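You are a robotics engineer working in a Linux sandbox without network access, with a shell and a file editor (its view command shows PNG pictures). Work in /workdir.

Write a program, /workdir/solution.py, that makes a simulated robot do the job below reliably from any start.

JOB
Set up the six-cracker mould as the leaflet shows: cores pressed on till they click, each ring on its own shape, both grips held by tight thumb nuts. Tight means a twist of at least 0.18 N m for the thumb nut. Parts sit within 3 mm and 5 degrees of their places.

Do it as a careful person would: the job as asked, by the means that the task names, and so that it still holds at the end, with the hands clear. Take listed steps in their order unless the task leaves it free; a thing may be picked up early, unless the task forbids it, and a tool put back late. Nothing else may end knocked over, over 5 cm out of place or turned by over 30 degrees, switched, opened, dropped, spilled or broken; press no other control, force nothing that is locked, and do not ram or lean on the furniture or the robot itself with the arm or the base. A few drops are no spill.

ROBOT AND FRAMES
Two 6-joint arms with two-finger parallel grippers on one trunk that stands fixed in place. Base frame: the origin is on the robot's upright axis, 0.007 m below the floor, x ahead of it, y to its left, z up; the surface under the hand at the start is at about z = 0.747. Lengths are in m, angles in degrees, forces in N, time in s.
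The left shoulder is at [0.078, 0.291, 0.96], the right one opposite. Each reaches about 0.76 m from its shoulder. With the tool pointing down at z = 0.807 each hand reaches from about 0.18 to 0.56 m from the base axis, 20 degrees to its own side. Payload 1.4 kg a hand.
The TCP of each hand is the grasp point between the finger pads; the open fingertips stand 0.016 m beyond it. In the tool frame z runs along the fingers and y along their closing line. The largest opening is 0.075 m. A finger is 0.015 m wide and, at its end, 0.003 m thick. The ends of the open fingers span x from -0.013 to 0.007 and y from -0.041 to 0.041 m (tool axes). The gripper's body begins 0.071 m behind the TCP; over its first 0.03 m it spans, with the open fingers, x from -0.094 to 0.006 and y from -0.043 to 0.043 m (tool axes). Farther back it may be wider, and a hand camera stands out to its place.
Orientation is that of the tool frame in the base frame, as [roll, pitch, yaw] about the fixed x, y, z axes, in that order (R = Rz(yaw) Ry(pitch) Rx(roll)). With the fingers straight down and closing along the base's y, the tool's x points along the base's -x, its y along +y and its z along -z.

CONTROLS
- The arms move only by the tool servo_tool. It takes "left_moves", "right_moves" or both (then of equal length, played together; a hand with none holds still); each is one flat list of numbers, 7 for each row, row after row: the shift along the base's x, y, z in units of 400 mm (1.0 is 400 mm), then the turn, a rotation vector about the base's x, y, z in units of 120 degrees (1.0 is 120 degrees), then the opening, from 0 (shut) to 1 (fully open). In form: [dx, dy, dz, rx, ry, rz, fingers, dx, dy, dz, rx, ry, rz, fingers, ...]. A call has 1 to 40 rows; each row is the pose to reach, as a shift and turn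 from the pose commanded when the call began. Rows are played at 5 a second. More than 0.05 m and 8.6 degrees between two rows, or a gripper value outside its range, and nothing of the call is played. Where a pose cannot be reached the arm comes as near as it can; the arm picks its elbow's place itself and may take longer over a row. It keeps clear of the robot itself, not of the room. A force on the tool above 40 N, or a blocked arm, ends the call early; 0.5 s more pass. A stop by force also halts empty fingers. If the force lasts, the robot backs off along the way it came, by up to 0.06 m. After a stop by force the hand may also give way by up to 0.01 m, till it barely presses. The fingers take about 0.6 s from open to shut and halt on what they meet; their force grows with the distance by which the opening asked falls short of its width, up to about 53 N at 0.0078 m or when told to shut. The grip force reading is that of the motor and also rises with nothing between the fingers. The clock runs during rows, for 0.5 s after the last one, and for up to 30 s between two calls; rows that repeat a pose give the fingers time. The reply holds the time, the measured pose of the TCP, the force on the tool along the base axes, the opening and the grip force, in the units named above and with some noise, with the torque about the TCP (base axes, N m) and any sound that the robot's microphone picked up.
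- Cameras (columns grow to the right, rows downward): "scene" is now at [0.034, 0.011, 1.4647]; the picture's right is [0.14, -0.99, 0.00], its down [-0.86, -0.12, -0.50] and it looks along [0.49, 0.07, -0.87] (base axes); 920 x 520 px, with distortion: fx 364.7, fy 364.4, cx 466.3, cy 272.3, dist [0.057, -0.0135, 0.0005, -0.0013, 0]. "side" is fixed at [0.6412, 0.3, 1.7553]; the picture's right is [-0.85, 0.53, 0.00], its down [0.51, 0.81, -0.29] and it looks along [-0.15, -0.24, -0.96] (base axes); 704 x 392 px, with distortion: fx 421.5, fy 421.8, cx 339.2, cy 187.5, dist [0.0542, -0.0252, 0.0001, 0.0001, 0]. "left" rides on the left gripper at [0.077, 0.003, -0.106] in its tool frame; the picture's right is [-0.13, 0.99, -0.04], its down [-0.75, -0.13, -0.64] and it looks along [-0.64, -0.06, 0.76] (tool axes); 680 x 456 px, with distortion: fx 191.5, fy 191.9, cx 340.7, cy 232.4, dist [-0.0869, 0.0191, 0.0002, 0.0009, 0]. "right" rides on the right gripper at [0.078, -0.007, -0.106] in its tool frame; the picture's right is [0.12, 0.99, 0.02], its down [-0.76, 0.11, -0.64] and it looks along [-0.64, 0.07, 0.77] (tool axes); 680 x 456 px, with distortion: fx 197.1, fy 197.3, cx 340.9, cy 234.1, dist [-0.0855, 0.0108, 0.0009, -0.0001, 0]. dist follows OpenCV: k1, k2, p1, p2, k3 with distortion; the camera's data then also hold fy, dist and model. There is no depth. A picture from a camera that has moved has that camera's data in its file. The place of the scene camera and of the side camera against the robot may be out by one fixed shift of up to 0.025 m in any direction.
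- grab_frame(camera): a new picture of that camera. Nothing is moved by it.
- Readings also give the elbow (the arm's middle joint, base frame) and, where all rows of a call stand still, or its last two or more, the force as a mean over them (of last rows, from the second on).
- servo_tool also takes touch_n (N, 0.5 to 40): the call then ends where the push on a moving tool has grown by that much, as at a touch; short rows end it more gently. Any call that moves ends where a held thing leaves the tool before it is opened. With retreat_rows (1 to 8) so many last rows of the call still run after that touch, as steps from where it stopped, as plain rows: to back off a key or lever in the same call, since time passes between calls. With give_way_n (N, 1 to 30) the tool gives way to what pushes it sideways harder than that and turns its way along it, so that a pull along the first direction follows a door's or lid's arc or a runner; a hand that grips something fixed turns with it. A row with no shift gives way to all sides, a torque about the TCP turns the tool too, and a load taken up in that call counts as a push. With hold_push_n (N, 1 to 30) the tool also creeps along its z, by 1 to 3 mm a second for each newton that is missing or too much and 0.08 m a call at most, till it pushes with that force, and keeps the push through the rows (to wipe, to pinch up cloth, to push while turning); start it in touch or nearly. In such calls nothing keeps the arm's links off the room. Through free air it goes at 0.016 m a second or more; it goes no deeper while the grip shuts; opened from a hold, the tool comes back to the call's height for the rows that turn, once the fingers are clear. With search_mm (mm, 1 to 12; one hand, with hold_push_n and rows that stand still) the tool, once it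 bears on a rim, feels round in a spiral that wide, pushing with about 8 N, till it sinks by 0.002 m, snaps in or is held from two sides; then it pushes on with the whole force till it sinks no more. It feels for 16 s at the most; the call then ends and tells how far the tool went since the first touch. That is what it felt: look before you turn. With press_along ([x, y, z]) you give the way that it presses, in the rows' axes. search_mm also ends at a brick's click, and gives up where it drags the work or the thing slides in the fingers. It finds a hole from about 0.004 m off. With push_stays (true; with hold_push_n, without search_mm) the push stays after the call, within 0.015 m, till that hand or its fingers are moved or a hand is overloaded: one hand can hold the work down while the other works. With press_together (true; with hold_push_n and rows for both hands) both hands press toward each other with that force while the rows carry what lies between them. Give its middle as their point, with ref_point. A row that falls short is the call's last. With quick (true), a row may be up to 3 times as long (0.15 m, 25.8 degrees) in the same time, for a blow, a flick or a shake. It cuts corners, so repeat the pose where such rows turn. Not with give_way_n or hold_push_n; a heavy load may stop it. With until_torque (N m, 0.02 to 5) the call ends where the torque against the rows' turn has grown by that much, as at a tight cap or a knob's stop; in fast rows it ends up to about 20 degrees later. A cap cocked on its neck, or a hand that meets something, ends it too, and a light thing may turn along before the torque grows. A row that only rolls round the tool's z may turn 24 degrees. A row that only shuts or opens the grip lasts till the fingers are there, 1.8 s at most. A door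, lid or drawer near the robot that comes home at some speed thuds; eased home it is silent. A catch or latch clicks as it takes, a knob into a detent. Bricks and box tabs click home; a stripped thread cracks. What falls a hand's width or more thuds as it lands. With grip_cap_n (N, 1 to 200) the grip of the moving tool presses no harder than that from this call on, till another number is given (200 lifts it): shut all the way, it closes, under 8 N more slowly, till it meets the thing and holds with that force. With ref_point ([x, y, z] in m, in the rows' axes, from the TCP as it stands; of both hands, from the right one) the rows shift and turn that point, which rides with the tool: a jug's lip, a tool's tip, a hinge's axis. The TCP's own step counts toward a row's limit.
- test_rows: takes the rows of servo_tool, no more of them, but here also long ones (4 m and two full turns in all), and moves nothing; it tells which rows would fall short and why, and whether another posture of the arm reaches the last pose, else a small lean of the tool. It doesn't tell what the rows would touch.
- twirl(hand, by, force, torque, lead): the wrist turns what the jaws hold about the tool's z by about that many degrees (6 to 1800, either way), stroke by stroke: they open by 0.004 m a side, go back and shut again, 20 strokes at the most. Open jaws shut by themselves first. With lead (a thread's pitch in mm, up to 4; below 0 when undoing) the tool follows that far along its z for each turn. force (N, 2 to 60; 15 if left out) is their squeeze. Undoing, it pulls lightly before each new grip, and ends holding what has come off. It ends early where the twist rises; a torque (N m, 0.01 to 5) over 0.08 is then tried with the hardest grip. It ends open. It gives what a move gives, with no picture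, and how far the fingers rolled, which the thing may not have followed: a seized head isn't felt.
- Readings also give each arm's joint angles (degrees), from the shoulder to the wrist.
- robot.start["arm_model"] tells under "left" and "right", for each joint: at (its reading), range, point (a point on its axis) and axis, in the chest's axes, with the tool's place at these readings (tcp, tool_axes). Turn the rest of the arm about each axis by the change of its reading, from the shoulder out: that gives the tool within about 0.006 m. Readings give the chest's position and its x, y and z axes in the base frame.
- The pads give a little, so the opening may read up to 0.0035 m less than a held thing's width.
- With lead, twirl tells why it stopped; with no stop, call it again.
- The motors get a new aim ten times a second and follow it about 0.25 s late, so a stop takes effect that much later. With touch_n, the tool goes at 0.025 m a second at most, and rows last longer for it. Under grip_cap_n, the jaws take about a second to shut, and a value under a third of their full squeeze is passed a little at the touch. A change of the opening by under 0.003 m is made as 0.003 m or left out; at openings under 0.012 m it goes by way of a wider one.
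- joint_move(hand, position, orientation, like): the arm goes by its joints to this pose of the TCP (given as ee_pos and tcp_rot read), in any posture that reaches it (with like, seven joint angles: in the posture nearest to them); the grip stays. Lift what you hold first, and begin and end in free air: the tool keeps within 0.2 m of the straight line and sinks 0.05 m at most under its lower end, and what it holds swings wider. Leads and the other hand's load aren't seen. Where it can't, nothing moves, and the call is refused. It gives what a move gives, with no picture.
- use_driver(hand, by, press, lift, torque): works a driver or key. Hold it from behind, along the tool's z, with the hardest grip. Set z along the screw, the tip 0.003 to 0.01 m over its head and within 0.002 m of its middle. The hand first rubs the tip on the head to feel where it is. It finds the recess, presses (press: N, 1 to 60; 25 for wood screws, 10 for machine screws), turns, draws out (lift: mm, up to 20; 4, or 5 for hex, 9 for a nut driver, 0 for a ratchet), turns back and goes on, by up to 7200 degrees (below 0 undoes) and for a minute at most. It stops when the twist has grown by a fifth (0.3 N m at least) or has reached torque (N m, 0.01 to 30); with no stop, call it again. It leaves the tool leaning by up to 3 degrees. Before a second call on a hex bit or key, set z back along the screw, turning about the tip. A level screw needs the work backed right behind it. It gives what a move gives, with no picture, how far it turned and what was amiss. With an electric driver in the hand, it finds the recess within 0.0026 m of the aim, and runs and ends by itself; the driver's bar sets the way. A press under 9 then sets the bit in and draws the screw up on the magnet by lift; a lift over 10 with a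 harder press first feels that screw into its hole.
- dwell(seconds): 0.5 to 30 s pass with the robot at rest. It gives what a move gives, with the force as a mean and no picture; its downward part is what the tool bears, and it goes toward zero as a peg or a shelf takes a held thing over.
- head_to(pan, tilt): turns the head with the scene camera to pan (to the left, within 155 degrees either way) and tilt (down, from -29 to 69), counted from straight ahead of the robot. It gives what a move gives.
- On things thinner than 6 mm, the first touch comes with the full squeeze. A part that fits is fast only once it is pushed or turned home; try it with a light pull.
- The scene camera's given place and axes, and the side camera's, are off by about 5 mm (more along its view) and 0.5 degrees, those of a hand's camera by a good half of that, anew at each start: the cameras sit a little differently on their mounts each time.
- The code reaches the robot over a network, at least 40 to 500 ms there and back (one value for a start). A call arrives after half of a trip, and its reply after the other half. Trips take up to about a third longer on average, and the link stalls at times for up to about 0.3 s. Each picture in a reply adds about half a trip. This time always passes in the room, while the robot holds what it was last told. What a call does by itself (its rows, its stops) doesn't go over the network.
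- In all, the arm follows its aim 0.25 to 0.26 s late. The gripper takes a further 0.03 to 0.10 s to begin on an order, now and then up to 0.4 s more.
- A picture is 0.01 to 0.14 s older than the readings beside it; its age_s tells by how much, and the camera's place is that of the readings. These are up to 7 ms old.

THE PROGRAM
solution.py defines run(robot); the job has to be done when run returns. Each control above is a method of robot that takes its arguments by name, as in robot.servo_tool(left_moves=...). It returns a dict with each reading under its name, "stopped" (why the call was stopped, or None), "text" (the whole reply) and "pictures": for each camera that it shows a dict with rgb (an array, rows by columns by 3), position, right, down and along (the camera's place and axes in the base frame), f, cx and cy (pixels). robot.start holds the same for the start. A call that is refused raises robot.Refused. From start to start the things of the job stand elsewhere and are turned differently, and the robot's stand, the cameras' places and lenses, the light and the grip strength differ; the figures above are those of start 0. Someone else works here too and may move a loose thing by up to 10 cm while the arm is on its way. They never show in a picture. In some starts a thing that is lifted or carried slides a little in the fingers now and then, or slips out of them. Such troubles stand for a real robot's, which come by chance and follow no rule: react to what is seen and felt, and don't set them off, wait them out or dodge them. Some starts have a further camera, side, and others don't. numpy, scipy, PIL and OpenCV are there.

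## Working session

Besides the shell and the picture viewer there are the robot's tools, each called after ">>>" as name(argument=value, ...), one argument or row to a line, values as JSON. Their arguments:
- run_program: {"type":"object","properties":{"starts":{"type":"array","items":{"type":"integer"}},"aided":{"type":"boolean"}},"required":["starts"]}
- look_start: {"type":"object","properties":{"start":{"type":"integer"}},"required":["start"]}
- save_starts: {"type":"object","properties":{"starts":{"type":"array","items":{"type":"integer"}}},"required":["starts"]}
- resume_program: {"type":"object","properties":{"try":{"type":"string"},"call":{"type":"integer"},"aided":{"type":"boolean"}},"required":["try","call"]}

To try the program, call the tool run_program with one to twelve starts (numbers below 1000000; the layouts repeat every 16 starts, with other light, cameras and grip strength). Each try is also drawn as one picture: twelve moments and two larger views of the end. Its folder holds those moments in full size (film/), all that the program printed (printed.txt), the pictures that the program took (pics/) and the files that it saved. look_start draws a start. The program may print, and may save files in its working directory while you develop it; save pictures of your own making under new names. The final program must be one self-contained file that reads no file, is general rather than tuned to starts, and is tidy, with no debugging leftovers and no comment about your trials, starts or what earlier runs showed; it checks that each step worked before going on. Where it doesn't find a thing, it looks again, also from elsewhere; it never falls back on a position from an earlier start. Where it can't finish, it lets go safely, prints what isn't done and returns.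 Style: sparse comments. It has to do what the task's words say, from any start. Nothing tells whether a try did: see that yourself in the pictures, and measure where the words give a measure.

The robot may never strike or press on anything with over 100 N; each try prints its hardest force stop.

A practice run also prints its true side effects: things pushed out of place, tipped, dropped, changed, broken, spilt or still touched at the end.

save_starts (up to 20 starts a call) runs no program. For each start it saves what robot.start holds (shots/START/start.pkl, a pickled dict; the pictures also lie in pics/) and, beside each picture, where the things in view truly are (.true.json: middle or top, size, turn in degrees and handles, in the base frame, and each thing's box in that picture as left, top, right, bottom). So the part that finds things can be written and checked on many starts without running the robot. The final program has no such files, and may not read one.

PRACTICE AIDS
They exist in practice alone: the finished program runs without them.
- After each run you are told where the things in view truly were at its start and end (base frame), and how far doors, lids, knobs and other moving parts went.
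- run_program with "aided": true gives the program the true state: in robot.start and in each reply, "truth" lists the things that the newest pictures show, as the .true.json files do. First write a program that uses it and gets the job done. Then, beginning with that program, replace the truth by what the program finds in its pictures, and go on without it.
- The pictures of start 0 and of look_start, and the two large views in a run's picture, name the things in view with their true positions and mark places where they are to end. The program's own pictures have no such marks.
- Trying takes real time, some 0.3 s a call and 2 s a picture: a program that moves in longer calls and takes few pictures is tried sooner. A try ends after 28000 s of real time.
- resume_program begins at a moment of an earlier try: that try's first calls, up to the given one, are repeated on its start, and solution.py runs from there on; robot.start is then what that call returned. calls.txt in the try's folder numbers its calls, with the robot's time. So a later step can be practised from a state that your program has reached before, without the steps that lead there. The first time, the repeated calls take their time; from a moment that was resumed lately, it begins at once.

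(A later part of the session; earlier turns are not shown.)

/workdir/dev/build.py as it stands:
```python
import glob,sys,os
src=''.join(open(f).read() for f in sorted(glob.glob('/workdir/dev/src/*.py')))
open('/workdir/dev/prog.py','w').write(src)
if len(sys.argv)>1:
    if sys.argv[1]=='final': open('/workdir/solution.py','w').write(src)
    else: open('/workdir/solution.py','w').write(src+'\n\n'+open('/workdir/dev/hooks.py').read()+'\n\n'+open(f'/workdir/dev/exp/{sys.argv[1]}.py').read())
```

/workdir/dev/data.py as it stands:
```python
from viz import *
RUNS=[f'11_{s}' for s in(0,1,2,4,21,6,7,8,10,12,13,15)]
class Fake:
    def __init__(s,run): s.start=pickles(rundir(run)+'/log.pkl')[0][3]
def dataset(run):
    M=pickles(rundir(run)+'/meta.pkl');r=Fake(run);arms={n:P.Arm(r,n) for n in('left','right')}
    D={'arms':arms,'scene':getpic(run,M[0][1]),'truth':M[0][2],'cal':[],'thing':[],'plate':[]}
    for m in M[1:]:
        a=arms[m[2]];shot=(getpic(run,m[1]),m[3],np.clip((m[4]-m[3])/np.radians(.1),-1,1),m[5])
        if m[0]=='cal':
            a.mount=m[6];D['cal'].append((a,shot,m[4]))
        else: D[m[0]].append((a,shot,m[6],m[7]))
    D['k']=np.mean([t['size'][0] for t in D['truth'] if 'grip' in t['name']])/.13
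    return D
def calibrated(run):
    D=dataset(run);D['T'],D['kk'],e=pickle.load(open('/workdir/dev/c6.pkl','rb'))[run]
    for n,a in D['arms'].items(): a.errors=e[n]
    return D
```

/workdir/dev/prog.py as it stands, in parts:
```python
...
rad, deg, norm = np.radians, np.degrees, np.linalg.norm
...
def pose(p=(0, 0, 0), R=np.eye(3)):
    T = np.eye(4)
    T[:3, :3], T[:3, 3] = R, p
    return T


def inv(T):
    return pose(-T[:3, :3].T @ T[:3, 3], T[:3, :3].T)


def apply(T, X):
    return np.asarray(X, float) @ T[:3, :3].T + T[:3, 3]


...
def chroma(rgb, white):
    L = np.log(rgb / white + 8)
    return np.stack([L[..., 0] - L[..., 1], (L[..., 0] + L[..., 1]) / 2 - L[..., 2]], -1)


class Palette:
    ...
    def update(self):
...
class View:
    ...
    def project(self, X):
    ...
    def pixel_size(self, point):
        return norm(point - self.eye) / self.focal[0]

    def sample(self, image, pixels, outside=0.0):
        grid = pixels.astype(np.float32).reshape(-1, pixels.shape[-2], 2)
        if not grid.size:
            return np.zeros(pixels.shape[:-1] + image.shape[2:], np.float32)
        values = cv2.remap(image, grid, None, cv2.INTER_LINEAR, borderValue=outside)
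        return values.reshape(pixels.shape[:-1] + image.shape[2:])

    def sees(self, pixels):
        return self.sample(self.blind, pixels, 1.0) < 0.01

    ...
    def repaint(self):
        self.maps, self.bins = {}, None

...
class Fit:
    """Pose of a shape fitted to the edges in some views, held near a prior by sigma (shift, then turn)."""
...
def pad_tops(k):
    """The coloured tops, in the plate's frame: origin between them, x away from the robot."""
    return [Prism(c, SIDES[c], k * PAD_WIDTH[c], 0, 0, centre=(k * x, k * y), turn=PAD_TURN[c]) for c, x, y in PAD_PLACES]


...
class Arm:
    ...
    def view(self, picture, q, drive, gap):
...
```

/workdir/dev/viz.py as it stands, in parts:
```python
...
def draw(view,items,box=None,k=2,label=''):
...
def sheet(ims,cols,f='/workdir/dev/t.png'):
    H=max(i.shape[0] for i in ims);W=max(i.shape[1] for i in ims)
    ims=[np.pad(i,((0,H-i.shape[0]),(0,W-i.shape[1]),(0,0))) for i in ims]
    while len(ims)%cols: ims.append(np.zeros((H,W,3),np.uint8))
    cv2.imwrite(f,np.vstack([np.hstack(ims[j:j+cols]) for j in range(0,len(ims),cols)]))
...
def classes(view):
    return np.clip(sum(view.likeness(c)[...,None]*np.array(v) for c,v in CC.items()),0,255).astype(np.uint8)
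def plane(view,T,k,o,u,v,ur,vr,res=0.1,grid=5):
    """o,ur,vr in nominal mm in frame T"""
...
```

View /workdir/dev/t.png

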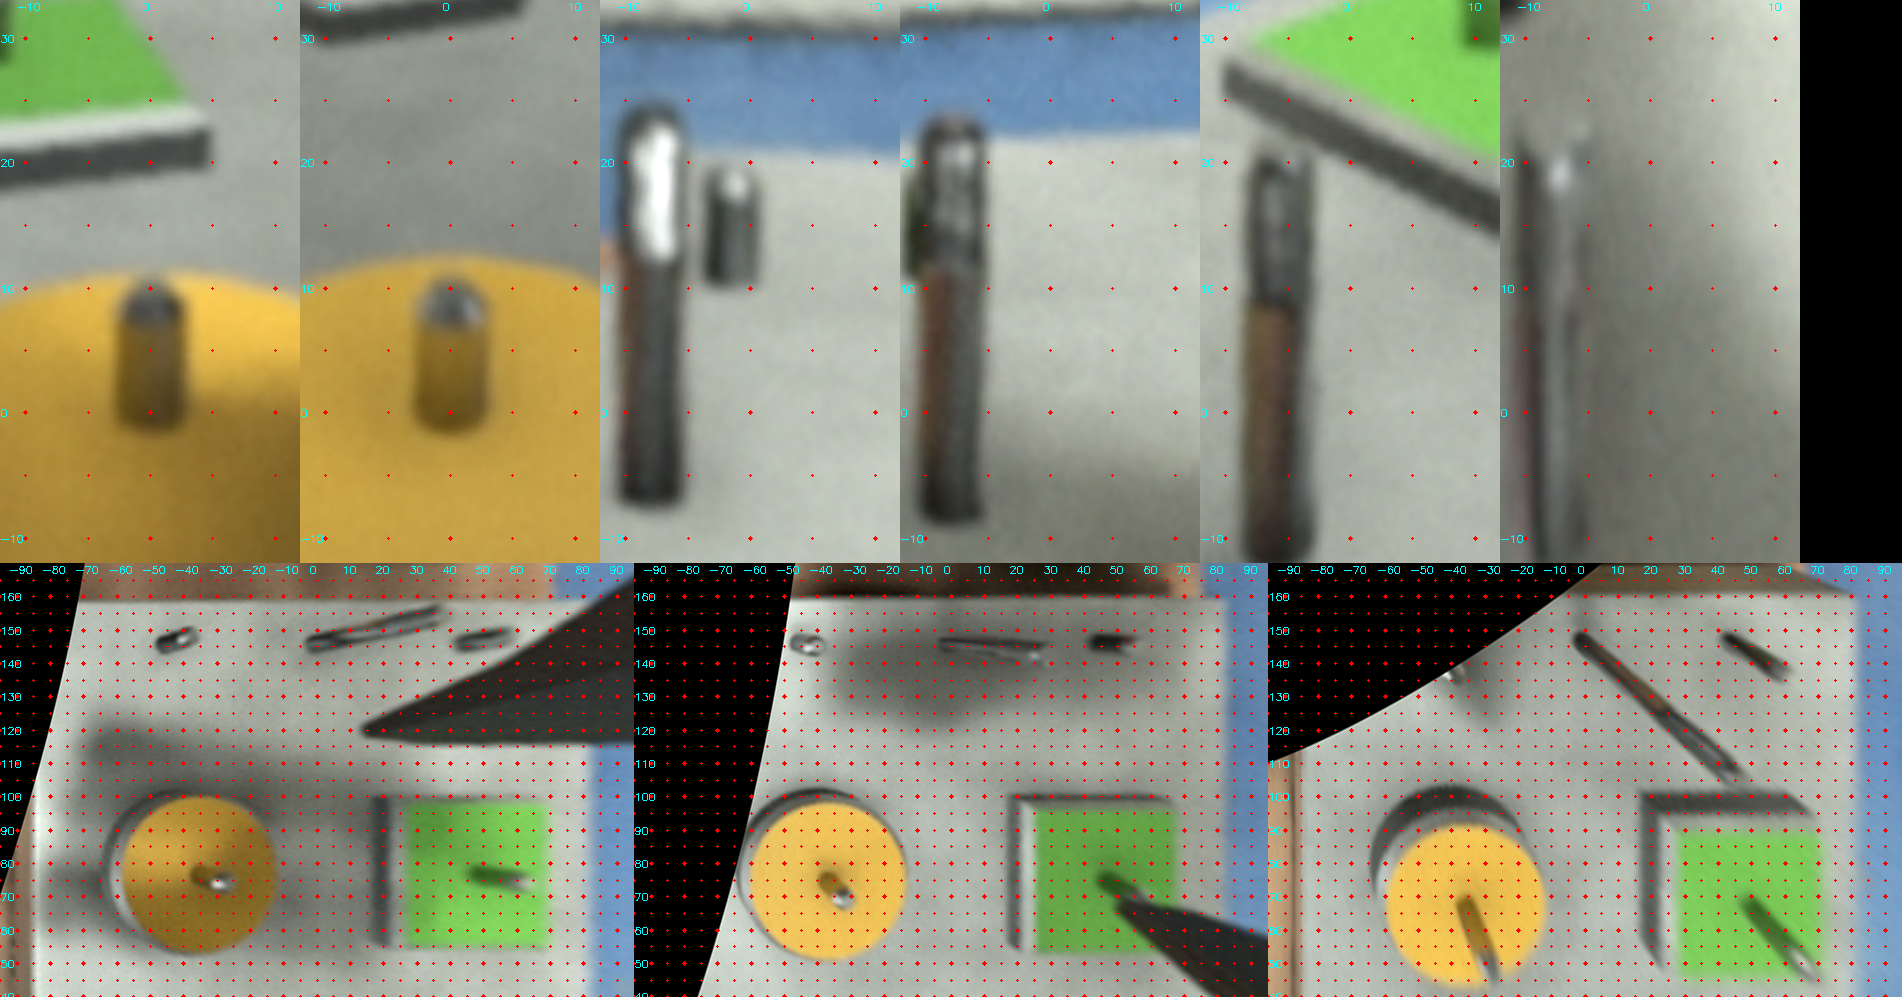

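```bash
cd /workdir && cat > dev/s2.py <<'E'
from data import *
ims=[];e2=[]
for run in RUNS:
  D=calibrated(run);k=D['kk'];best={}
  for a,shot,*_ in D['plate']+D['cal']:
    v=a.view(*shot)
    for s in(1,-1):
        X=P.apply(D['T'],np.array([[0,.146*s,-.012],[0,.146*s,.03]])*k);e=P.apply(P.inv(D['T']),v.eye)/k-[0,.146*s,0]
        if v.sees(v.project(X)).all():
            c=v.pixel_size(X[0])*(1+2*abs(e[1]/e[0]))*np.linalg.norm(e)/np.linalg.norm(e[:2])
            if s not in best or c<best[s][0]: best[s]=(c,v)
  for s,(c,v) in best.items():
    T=P.Fit([v],P.pad_tops(k),D['T'],[.002]*3+[.003]*3).T
    ims.append(plane(v,T,k,[0,146*s,0],[0,s,0],[0,0,1],(-10,10),(-12,30),.125))
sheet(ims,12);a=cv2.imread('dev/t.png')
for run in RUNS[:8]:
  D=calibrated(run);k=D['kk'];best=None
  for a_,shot,*_ in D['thing']+D['cal']:
    v=a_.view(*shot);X=P.apply(D['T'],np.array([[-.083,-.02,-.03],[-.083,0.02,0]])*k);e=P.apply(P.inv(D['T']),v.eye)/k-[-.083,0,0]
    if v.sees(v.project(X)).all() and e[0]<0:
        c=v.pixel_size(X[0])*np.linalg.norm(e)/abs(e[0])
        if best is None or c<best[0]: best=(c,v,e)
  v=best[1];T=P.Fit([v],P.pad_tops(k),D['T'],[.002]*3+[.003]*3).T;print(best[2])
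  e2.append(plane(v,T,k,[-83,0,0],[0,-1,0],[0,0,1],(-15,15),(-35,5),.125))
b=np.hstack(e2);W=max(a.shape[1],b.shape[1])
cv2.imwrite('dev/t.png',np.vstack([np.pad(x,((0,0),(0,W-x.shape[1]),(0,0))) for x in(a,b)]))
E
python3 dev/s2.py
```

```text
[-0.2305 -0.0108  0.143 ]
[-0.264  -0.047   0.1526]
[-0.2032  0.0071  0.137 ]
[-0.1883  0.0034  0.1532]
[-0.2111  0.0475  0.1518]
[-0.2396 -0.0073  0.173 ]
[-0.2007  0.0114  0.1706]
[-0.1505 -0.0402  0.1538]
```

View /workdir/dev/t.png

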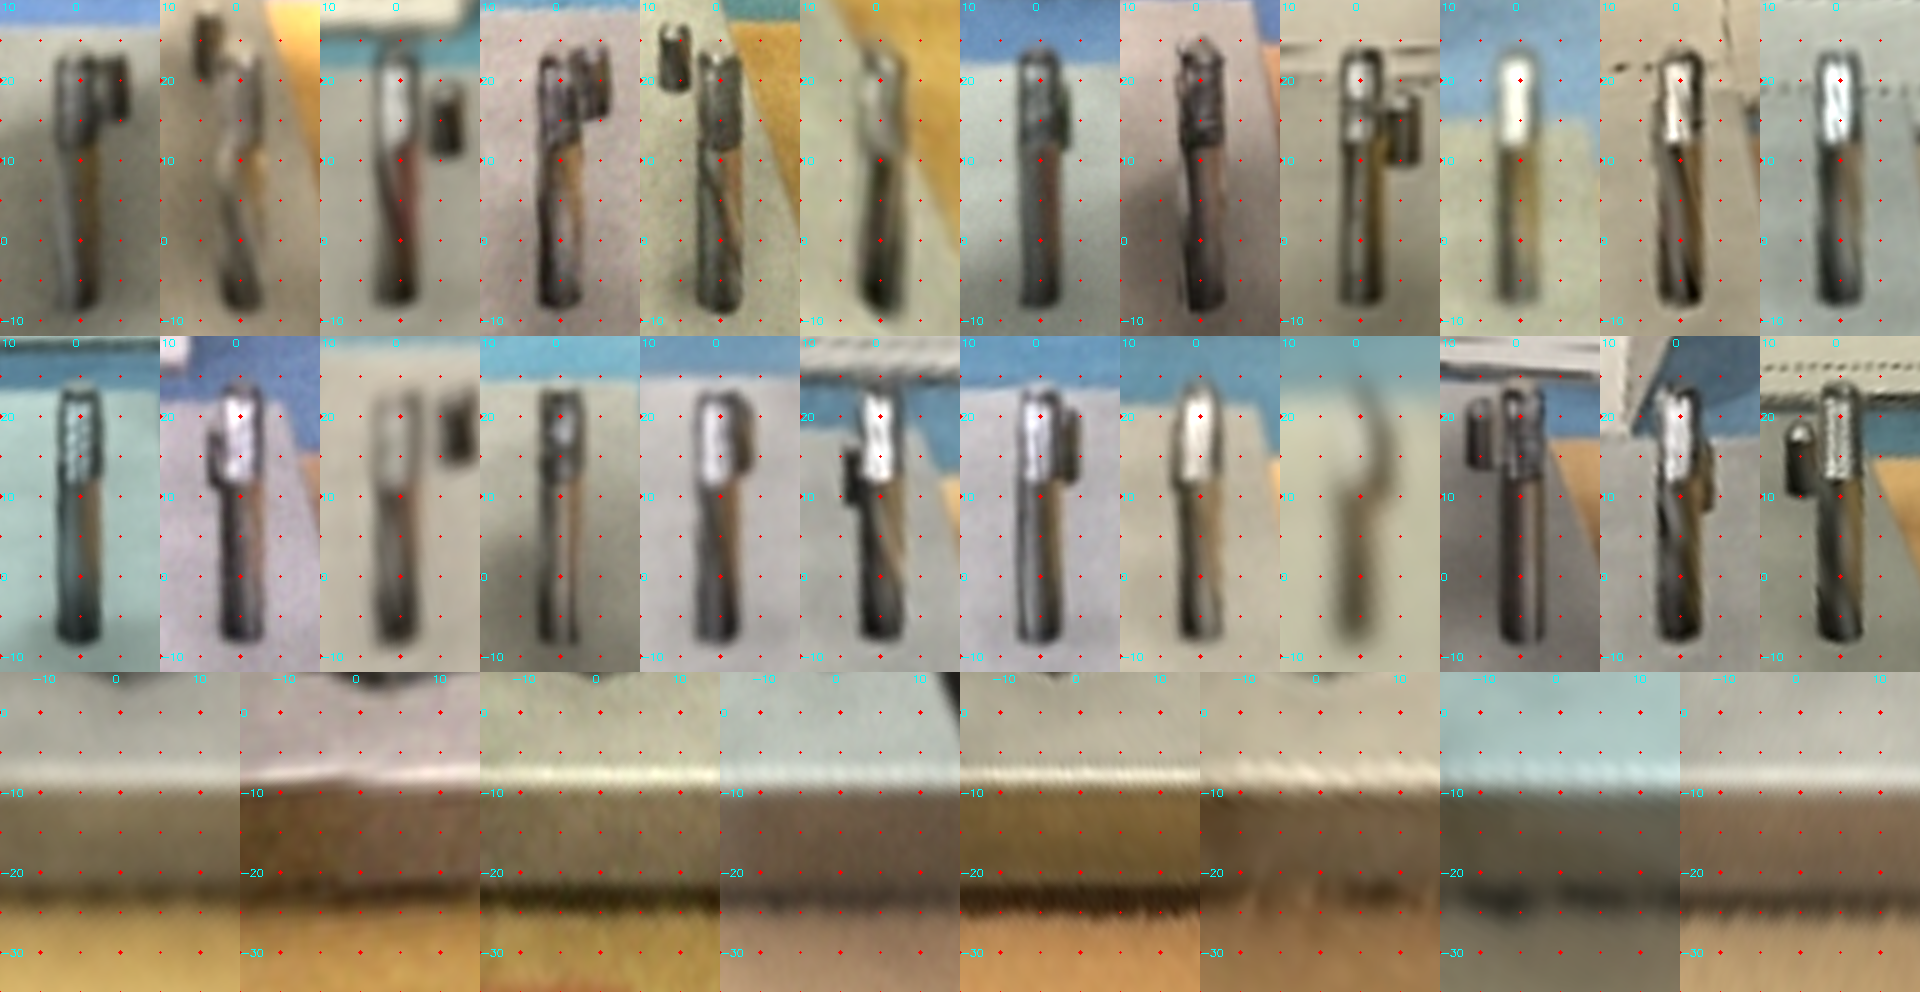

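```bash
cd /workdir
cat >> dev/src/c_parts.py <<'E'


def learn_colours(views, plate, k):
    """Sets a camera's white by the grey plate, and its colours of board and table by what lies around the plate."""
    def pixels(xs, ys, z):
        X = apply(plate, k * np.array(list(itertools.product(xs, ys, [z]))))
        return np.vstack([v.sample(v.rgb, v.project(X))[v.sees(v.project(X))] for v in views])

    palette = views[0].palette
    grey = pixels(np.linspace(-0.07, 0.07, 9), (-0.12, -0.039, 0.039, 0.12), -0.006)
    palette.white = np.median((grey + 1) / (grey.mean(1, keepdims=True) + 1), 0).astype(np.float32)
    board = np.median(chroma(pixels(np.linspace(-0.26, -0.11, 16), np.linspace(-0.22, 0.22, 30), -0.022), palette.white), 0)
    around = chroma(pixels(np.linspace(-0.35, 0.2, 40), np.linspace(-0.35, 0.35, 40), -0.03), palette.white)
    table = np.median(around[around.sum(1) < -0.4], 0)
    palette.colours.update(board=np.array([0.85 * board, 1.15 * board]), table=np.array([0.8 * table, 1.3 * table]))
    palette.update()
    for view in views:
        view.repaint()
E
python3 dev/build.py; cat >> dev/data.py <<'E'
def coloured(run):
    D=calibrated(run)
    for a in D['arms'].values():
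        vs=[a.view(*s) for b,s,_ in D['cal'] if b is a]
        if vs: P.learn_colours(vs,D['T'],D['kk'])
    return D
E
cat > dev/s3.py <<'E'
from data import *
import sys
ims=[]
for run in RUNS:
    D=coloured(run);seen=set();row=[]
    print(run,[(a.palette.white.round(2),a.palette.colours['board'].mean(0).round(2),a.palette.colours['table'].mean(0).round(2)) for a in D['arms'].values()][0])
    for a,shot,t,tr in sorted(D['thing'],key=lambda x:x[2]['name']):
        if t['name'] in seen: continue
        seen.add(t['name']);v=a.view(*shot);s=.045/v.pixel_size(np.array(t['centre']));s=int(s)
        b=around(v,t['centre'],s);im=draw(v,[],b,80/s);c=classes(v);v.rgb=c[...,::-1];row+=[im[:160,:160],draw(v,[],b,80/s)[:160,:160]]
    ims+=row
sheet(ims,12)
E
python3 dev/s3.py
```

```text
11_0 (array([1.03, 1.02, 0.94], dtype=float32), array([0.19, 0.49], dtype=float32), array([-0.25, -0.47], dtype=float32))
11_1 (array([1.05, 1.03, 0.93], dtype=float32), array([0.21, 0.54], dtype=float32), array([-0.42, -0.35], dtype=float32))
11_2 (array([1.06, 1.05, 0.89], dtype=float32), array([0.2 , 0.49], dtype=float32), array([-0.35, -0.29], dtype=float32))
11_4 (array([0.99, 1.03, 0.97], dtype=float32), array([0.24, 0.29], dtype=float32), array([-0.25, -0.42], dtype=float32))
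11_21 (array([1.06, 1.03, 0.9 ], dtype=float32), array([0.26, 0.45], dtype=float32), array([-0.24, -0.35], dtype=float32))
11_6 (array([1.08, 1.03, 0.89], dtype=float32), array([0.2 , 0.36], dtype=float32), array([-0.21, -0.28], dtype=float32))
11_7 (array([0.92, 1.06, 1.03], dtype=float32), array([0.2 , 0.28], dtype=float32), array([-0.23, -0.29], dtype=float32))
11_8 (array([1.06, 1.02, 0.93], dtype=float32), array([0.17, 0.31], dtype=float32), array([-0.32, -0.31], dtype=float32))
11_10 (array([1.02, 1.  , 0.98], dtype=float32), array([0.22, 0.46], dtype=float32), array([-0.31, -0.32], dtype=float32))
11_12 (array([1.  , 0.99, 1.01], dtype=float32), array([0.24, 0.43], dtype=float32), array([-0.36, -0.36], dtype=float32))
11_13 (array([1.05, 1.04, 0.9 ], dtype=float32), array([0.19, 0.38], dtype=float32), array([-0.28, -0.33], dtype=float32))
11_15 (array([1.03, 1.01, 0.95], dtype=float32), array([0.2 , 0.43], dtype=float32), array([-0.26, -0.31], dtype=float32))
```

View /workdir/dev/t.png

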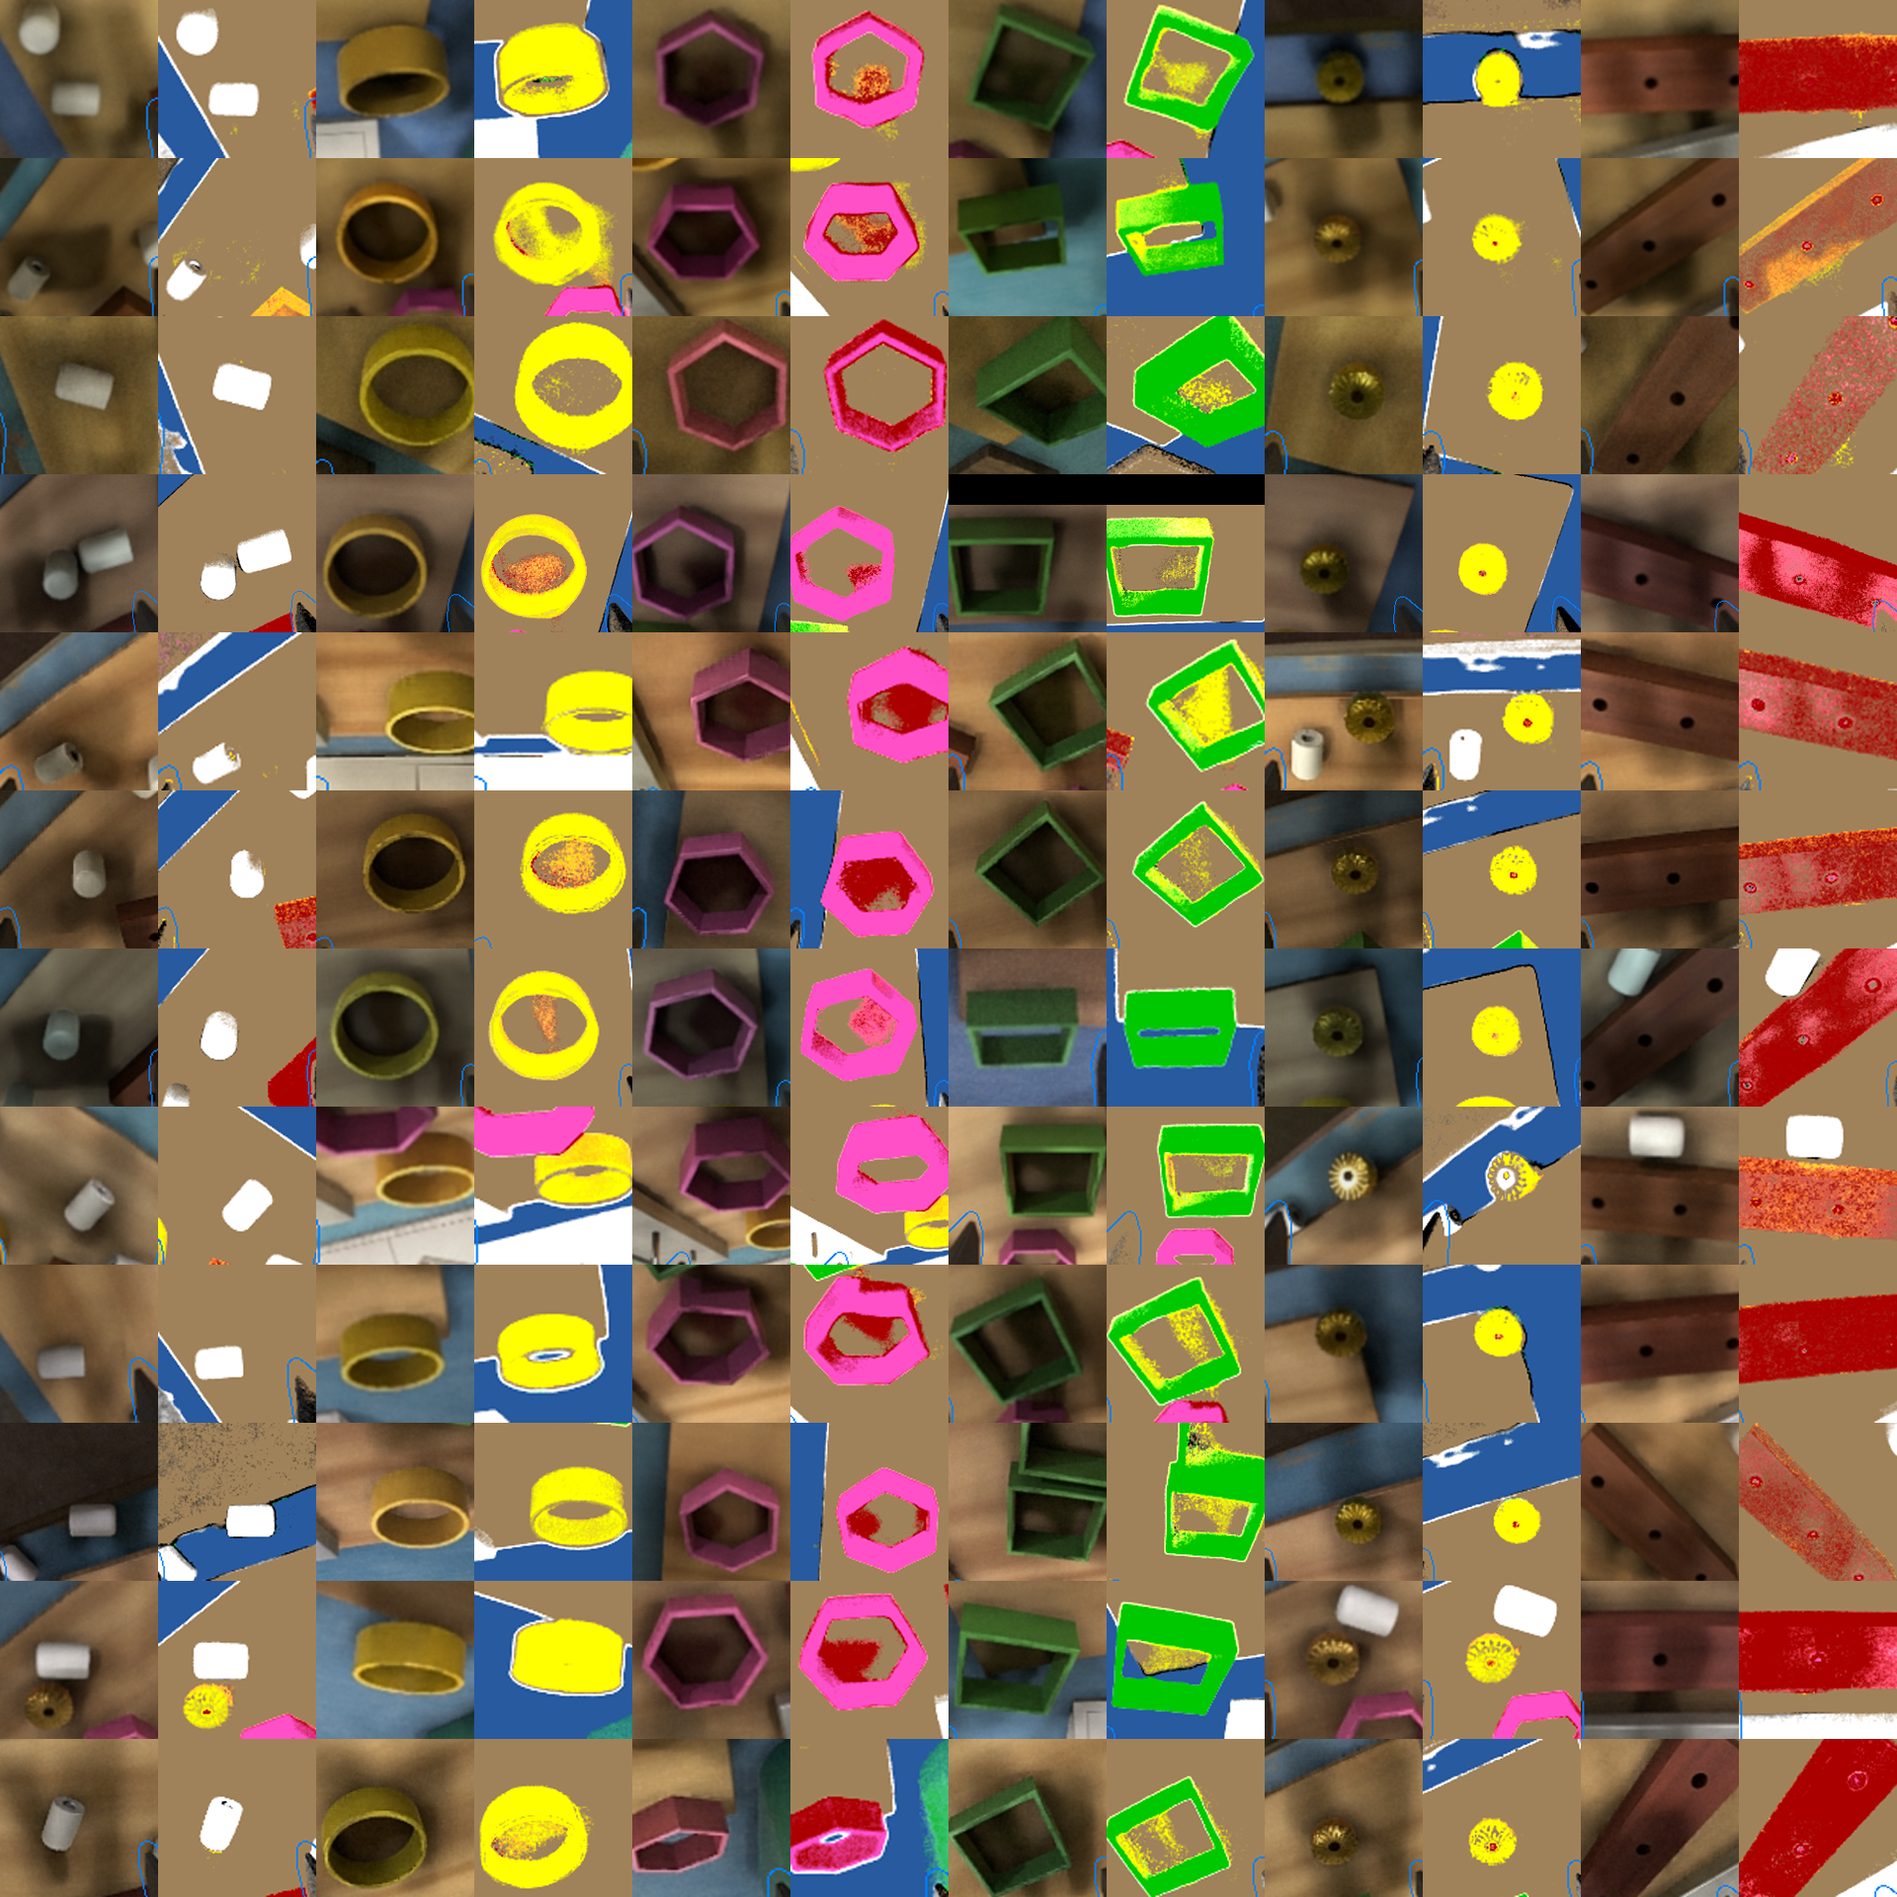

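```bash
cd /workdir && cat > dev/s4.py <<'E'
from data import *
C=[]
for run in RUNS:
    D=calibrated(run);k=D['kk']
    for a,shot,*_ in D['thing']+D['cal']+D['plate']:
        v=a.view(*shot)
        for t in D['truth']:
            p=np.array(t['centre']);e=v.eye-p;d=np.linalg.norm(e)
            if v.sees(v.project(p+np.array([[0,0,.02],[0,0,-.02],[0,.02,0],[0,-.02,0]]))).all():
                u=v.project(p).astype(int);br=v.rgb[u[1]-3:u[1]+3,u[0]-3:u[0]+3].mean()
                C.append((t['name'],v.pixel_size(p),e[2]/d,v,p,k,br,run))
def crop(c,w=22):
    _,_,_,v,p,k,*_=c;e=v.eye-p;u=np.cross([0,0,1],e);u/=np.linalg.norm(u);w2=np.cross(e,u);w2/=np.linalg.norm(w2);print(c[0],round(c[1]*1e3,2),round(np.degrees(np.arcsin(c[2]))),c[-1])
    return plane(v,P.pose(p),k,[0,0,0],u,w2,(-w,w),(-w,w),w/160)
N=[c for c in C if 'nut' in c[0]]
ims=[crop(c) for c in sorted(N,key=lambda c:c[1]*c[2]**3)[:6]]+[crop(c) for c in sorted(N,key=lambda c:c[1]/c[6]**.5)[:3]]
ims+=[crop(c) for c in sorted([c for c in C if 'grip' in c[0]],key=lambda c:c[1]/c[6]**.5)[:3]]
ims+=[crop(c) for c in sorted([c for c in C if 'core' in c[0]],key=lambda c:c[1]*c[2])[:6]]
sheet(ims,6)
E
python3 dev/s4.py
```

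```text
thumb nut 1.88 11 11_4
thumb nut 2.21 12 11_6
thumb nut 1.97 13 11_1
thumb nut 2.47 12 11_1
thumb nut 1.98 13 11_6
thumb nut 2.09 13 11_7
thumb nut 0.72 87 11_6
thumb nut 0.73 67 11_7
thumb nut 0.76 73 11_1
wooden grip 0.5 50 11_15
wooden grip 0.56 59 11_10
wooden grip 0.6 46 11_4
mould core 0.95 18 11_4
mould core 1.67 13 11_4
mould core 0.79 31 11_4
mould core 0.52 55 11_4
mould core 0.67 40 11_4
mould core 0.76 34 11_4
```

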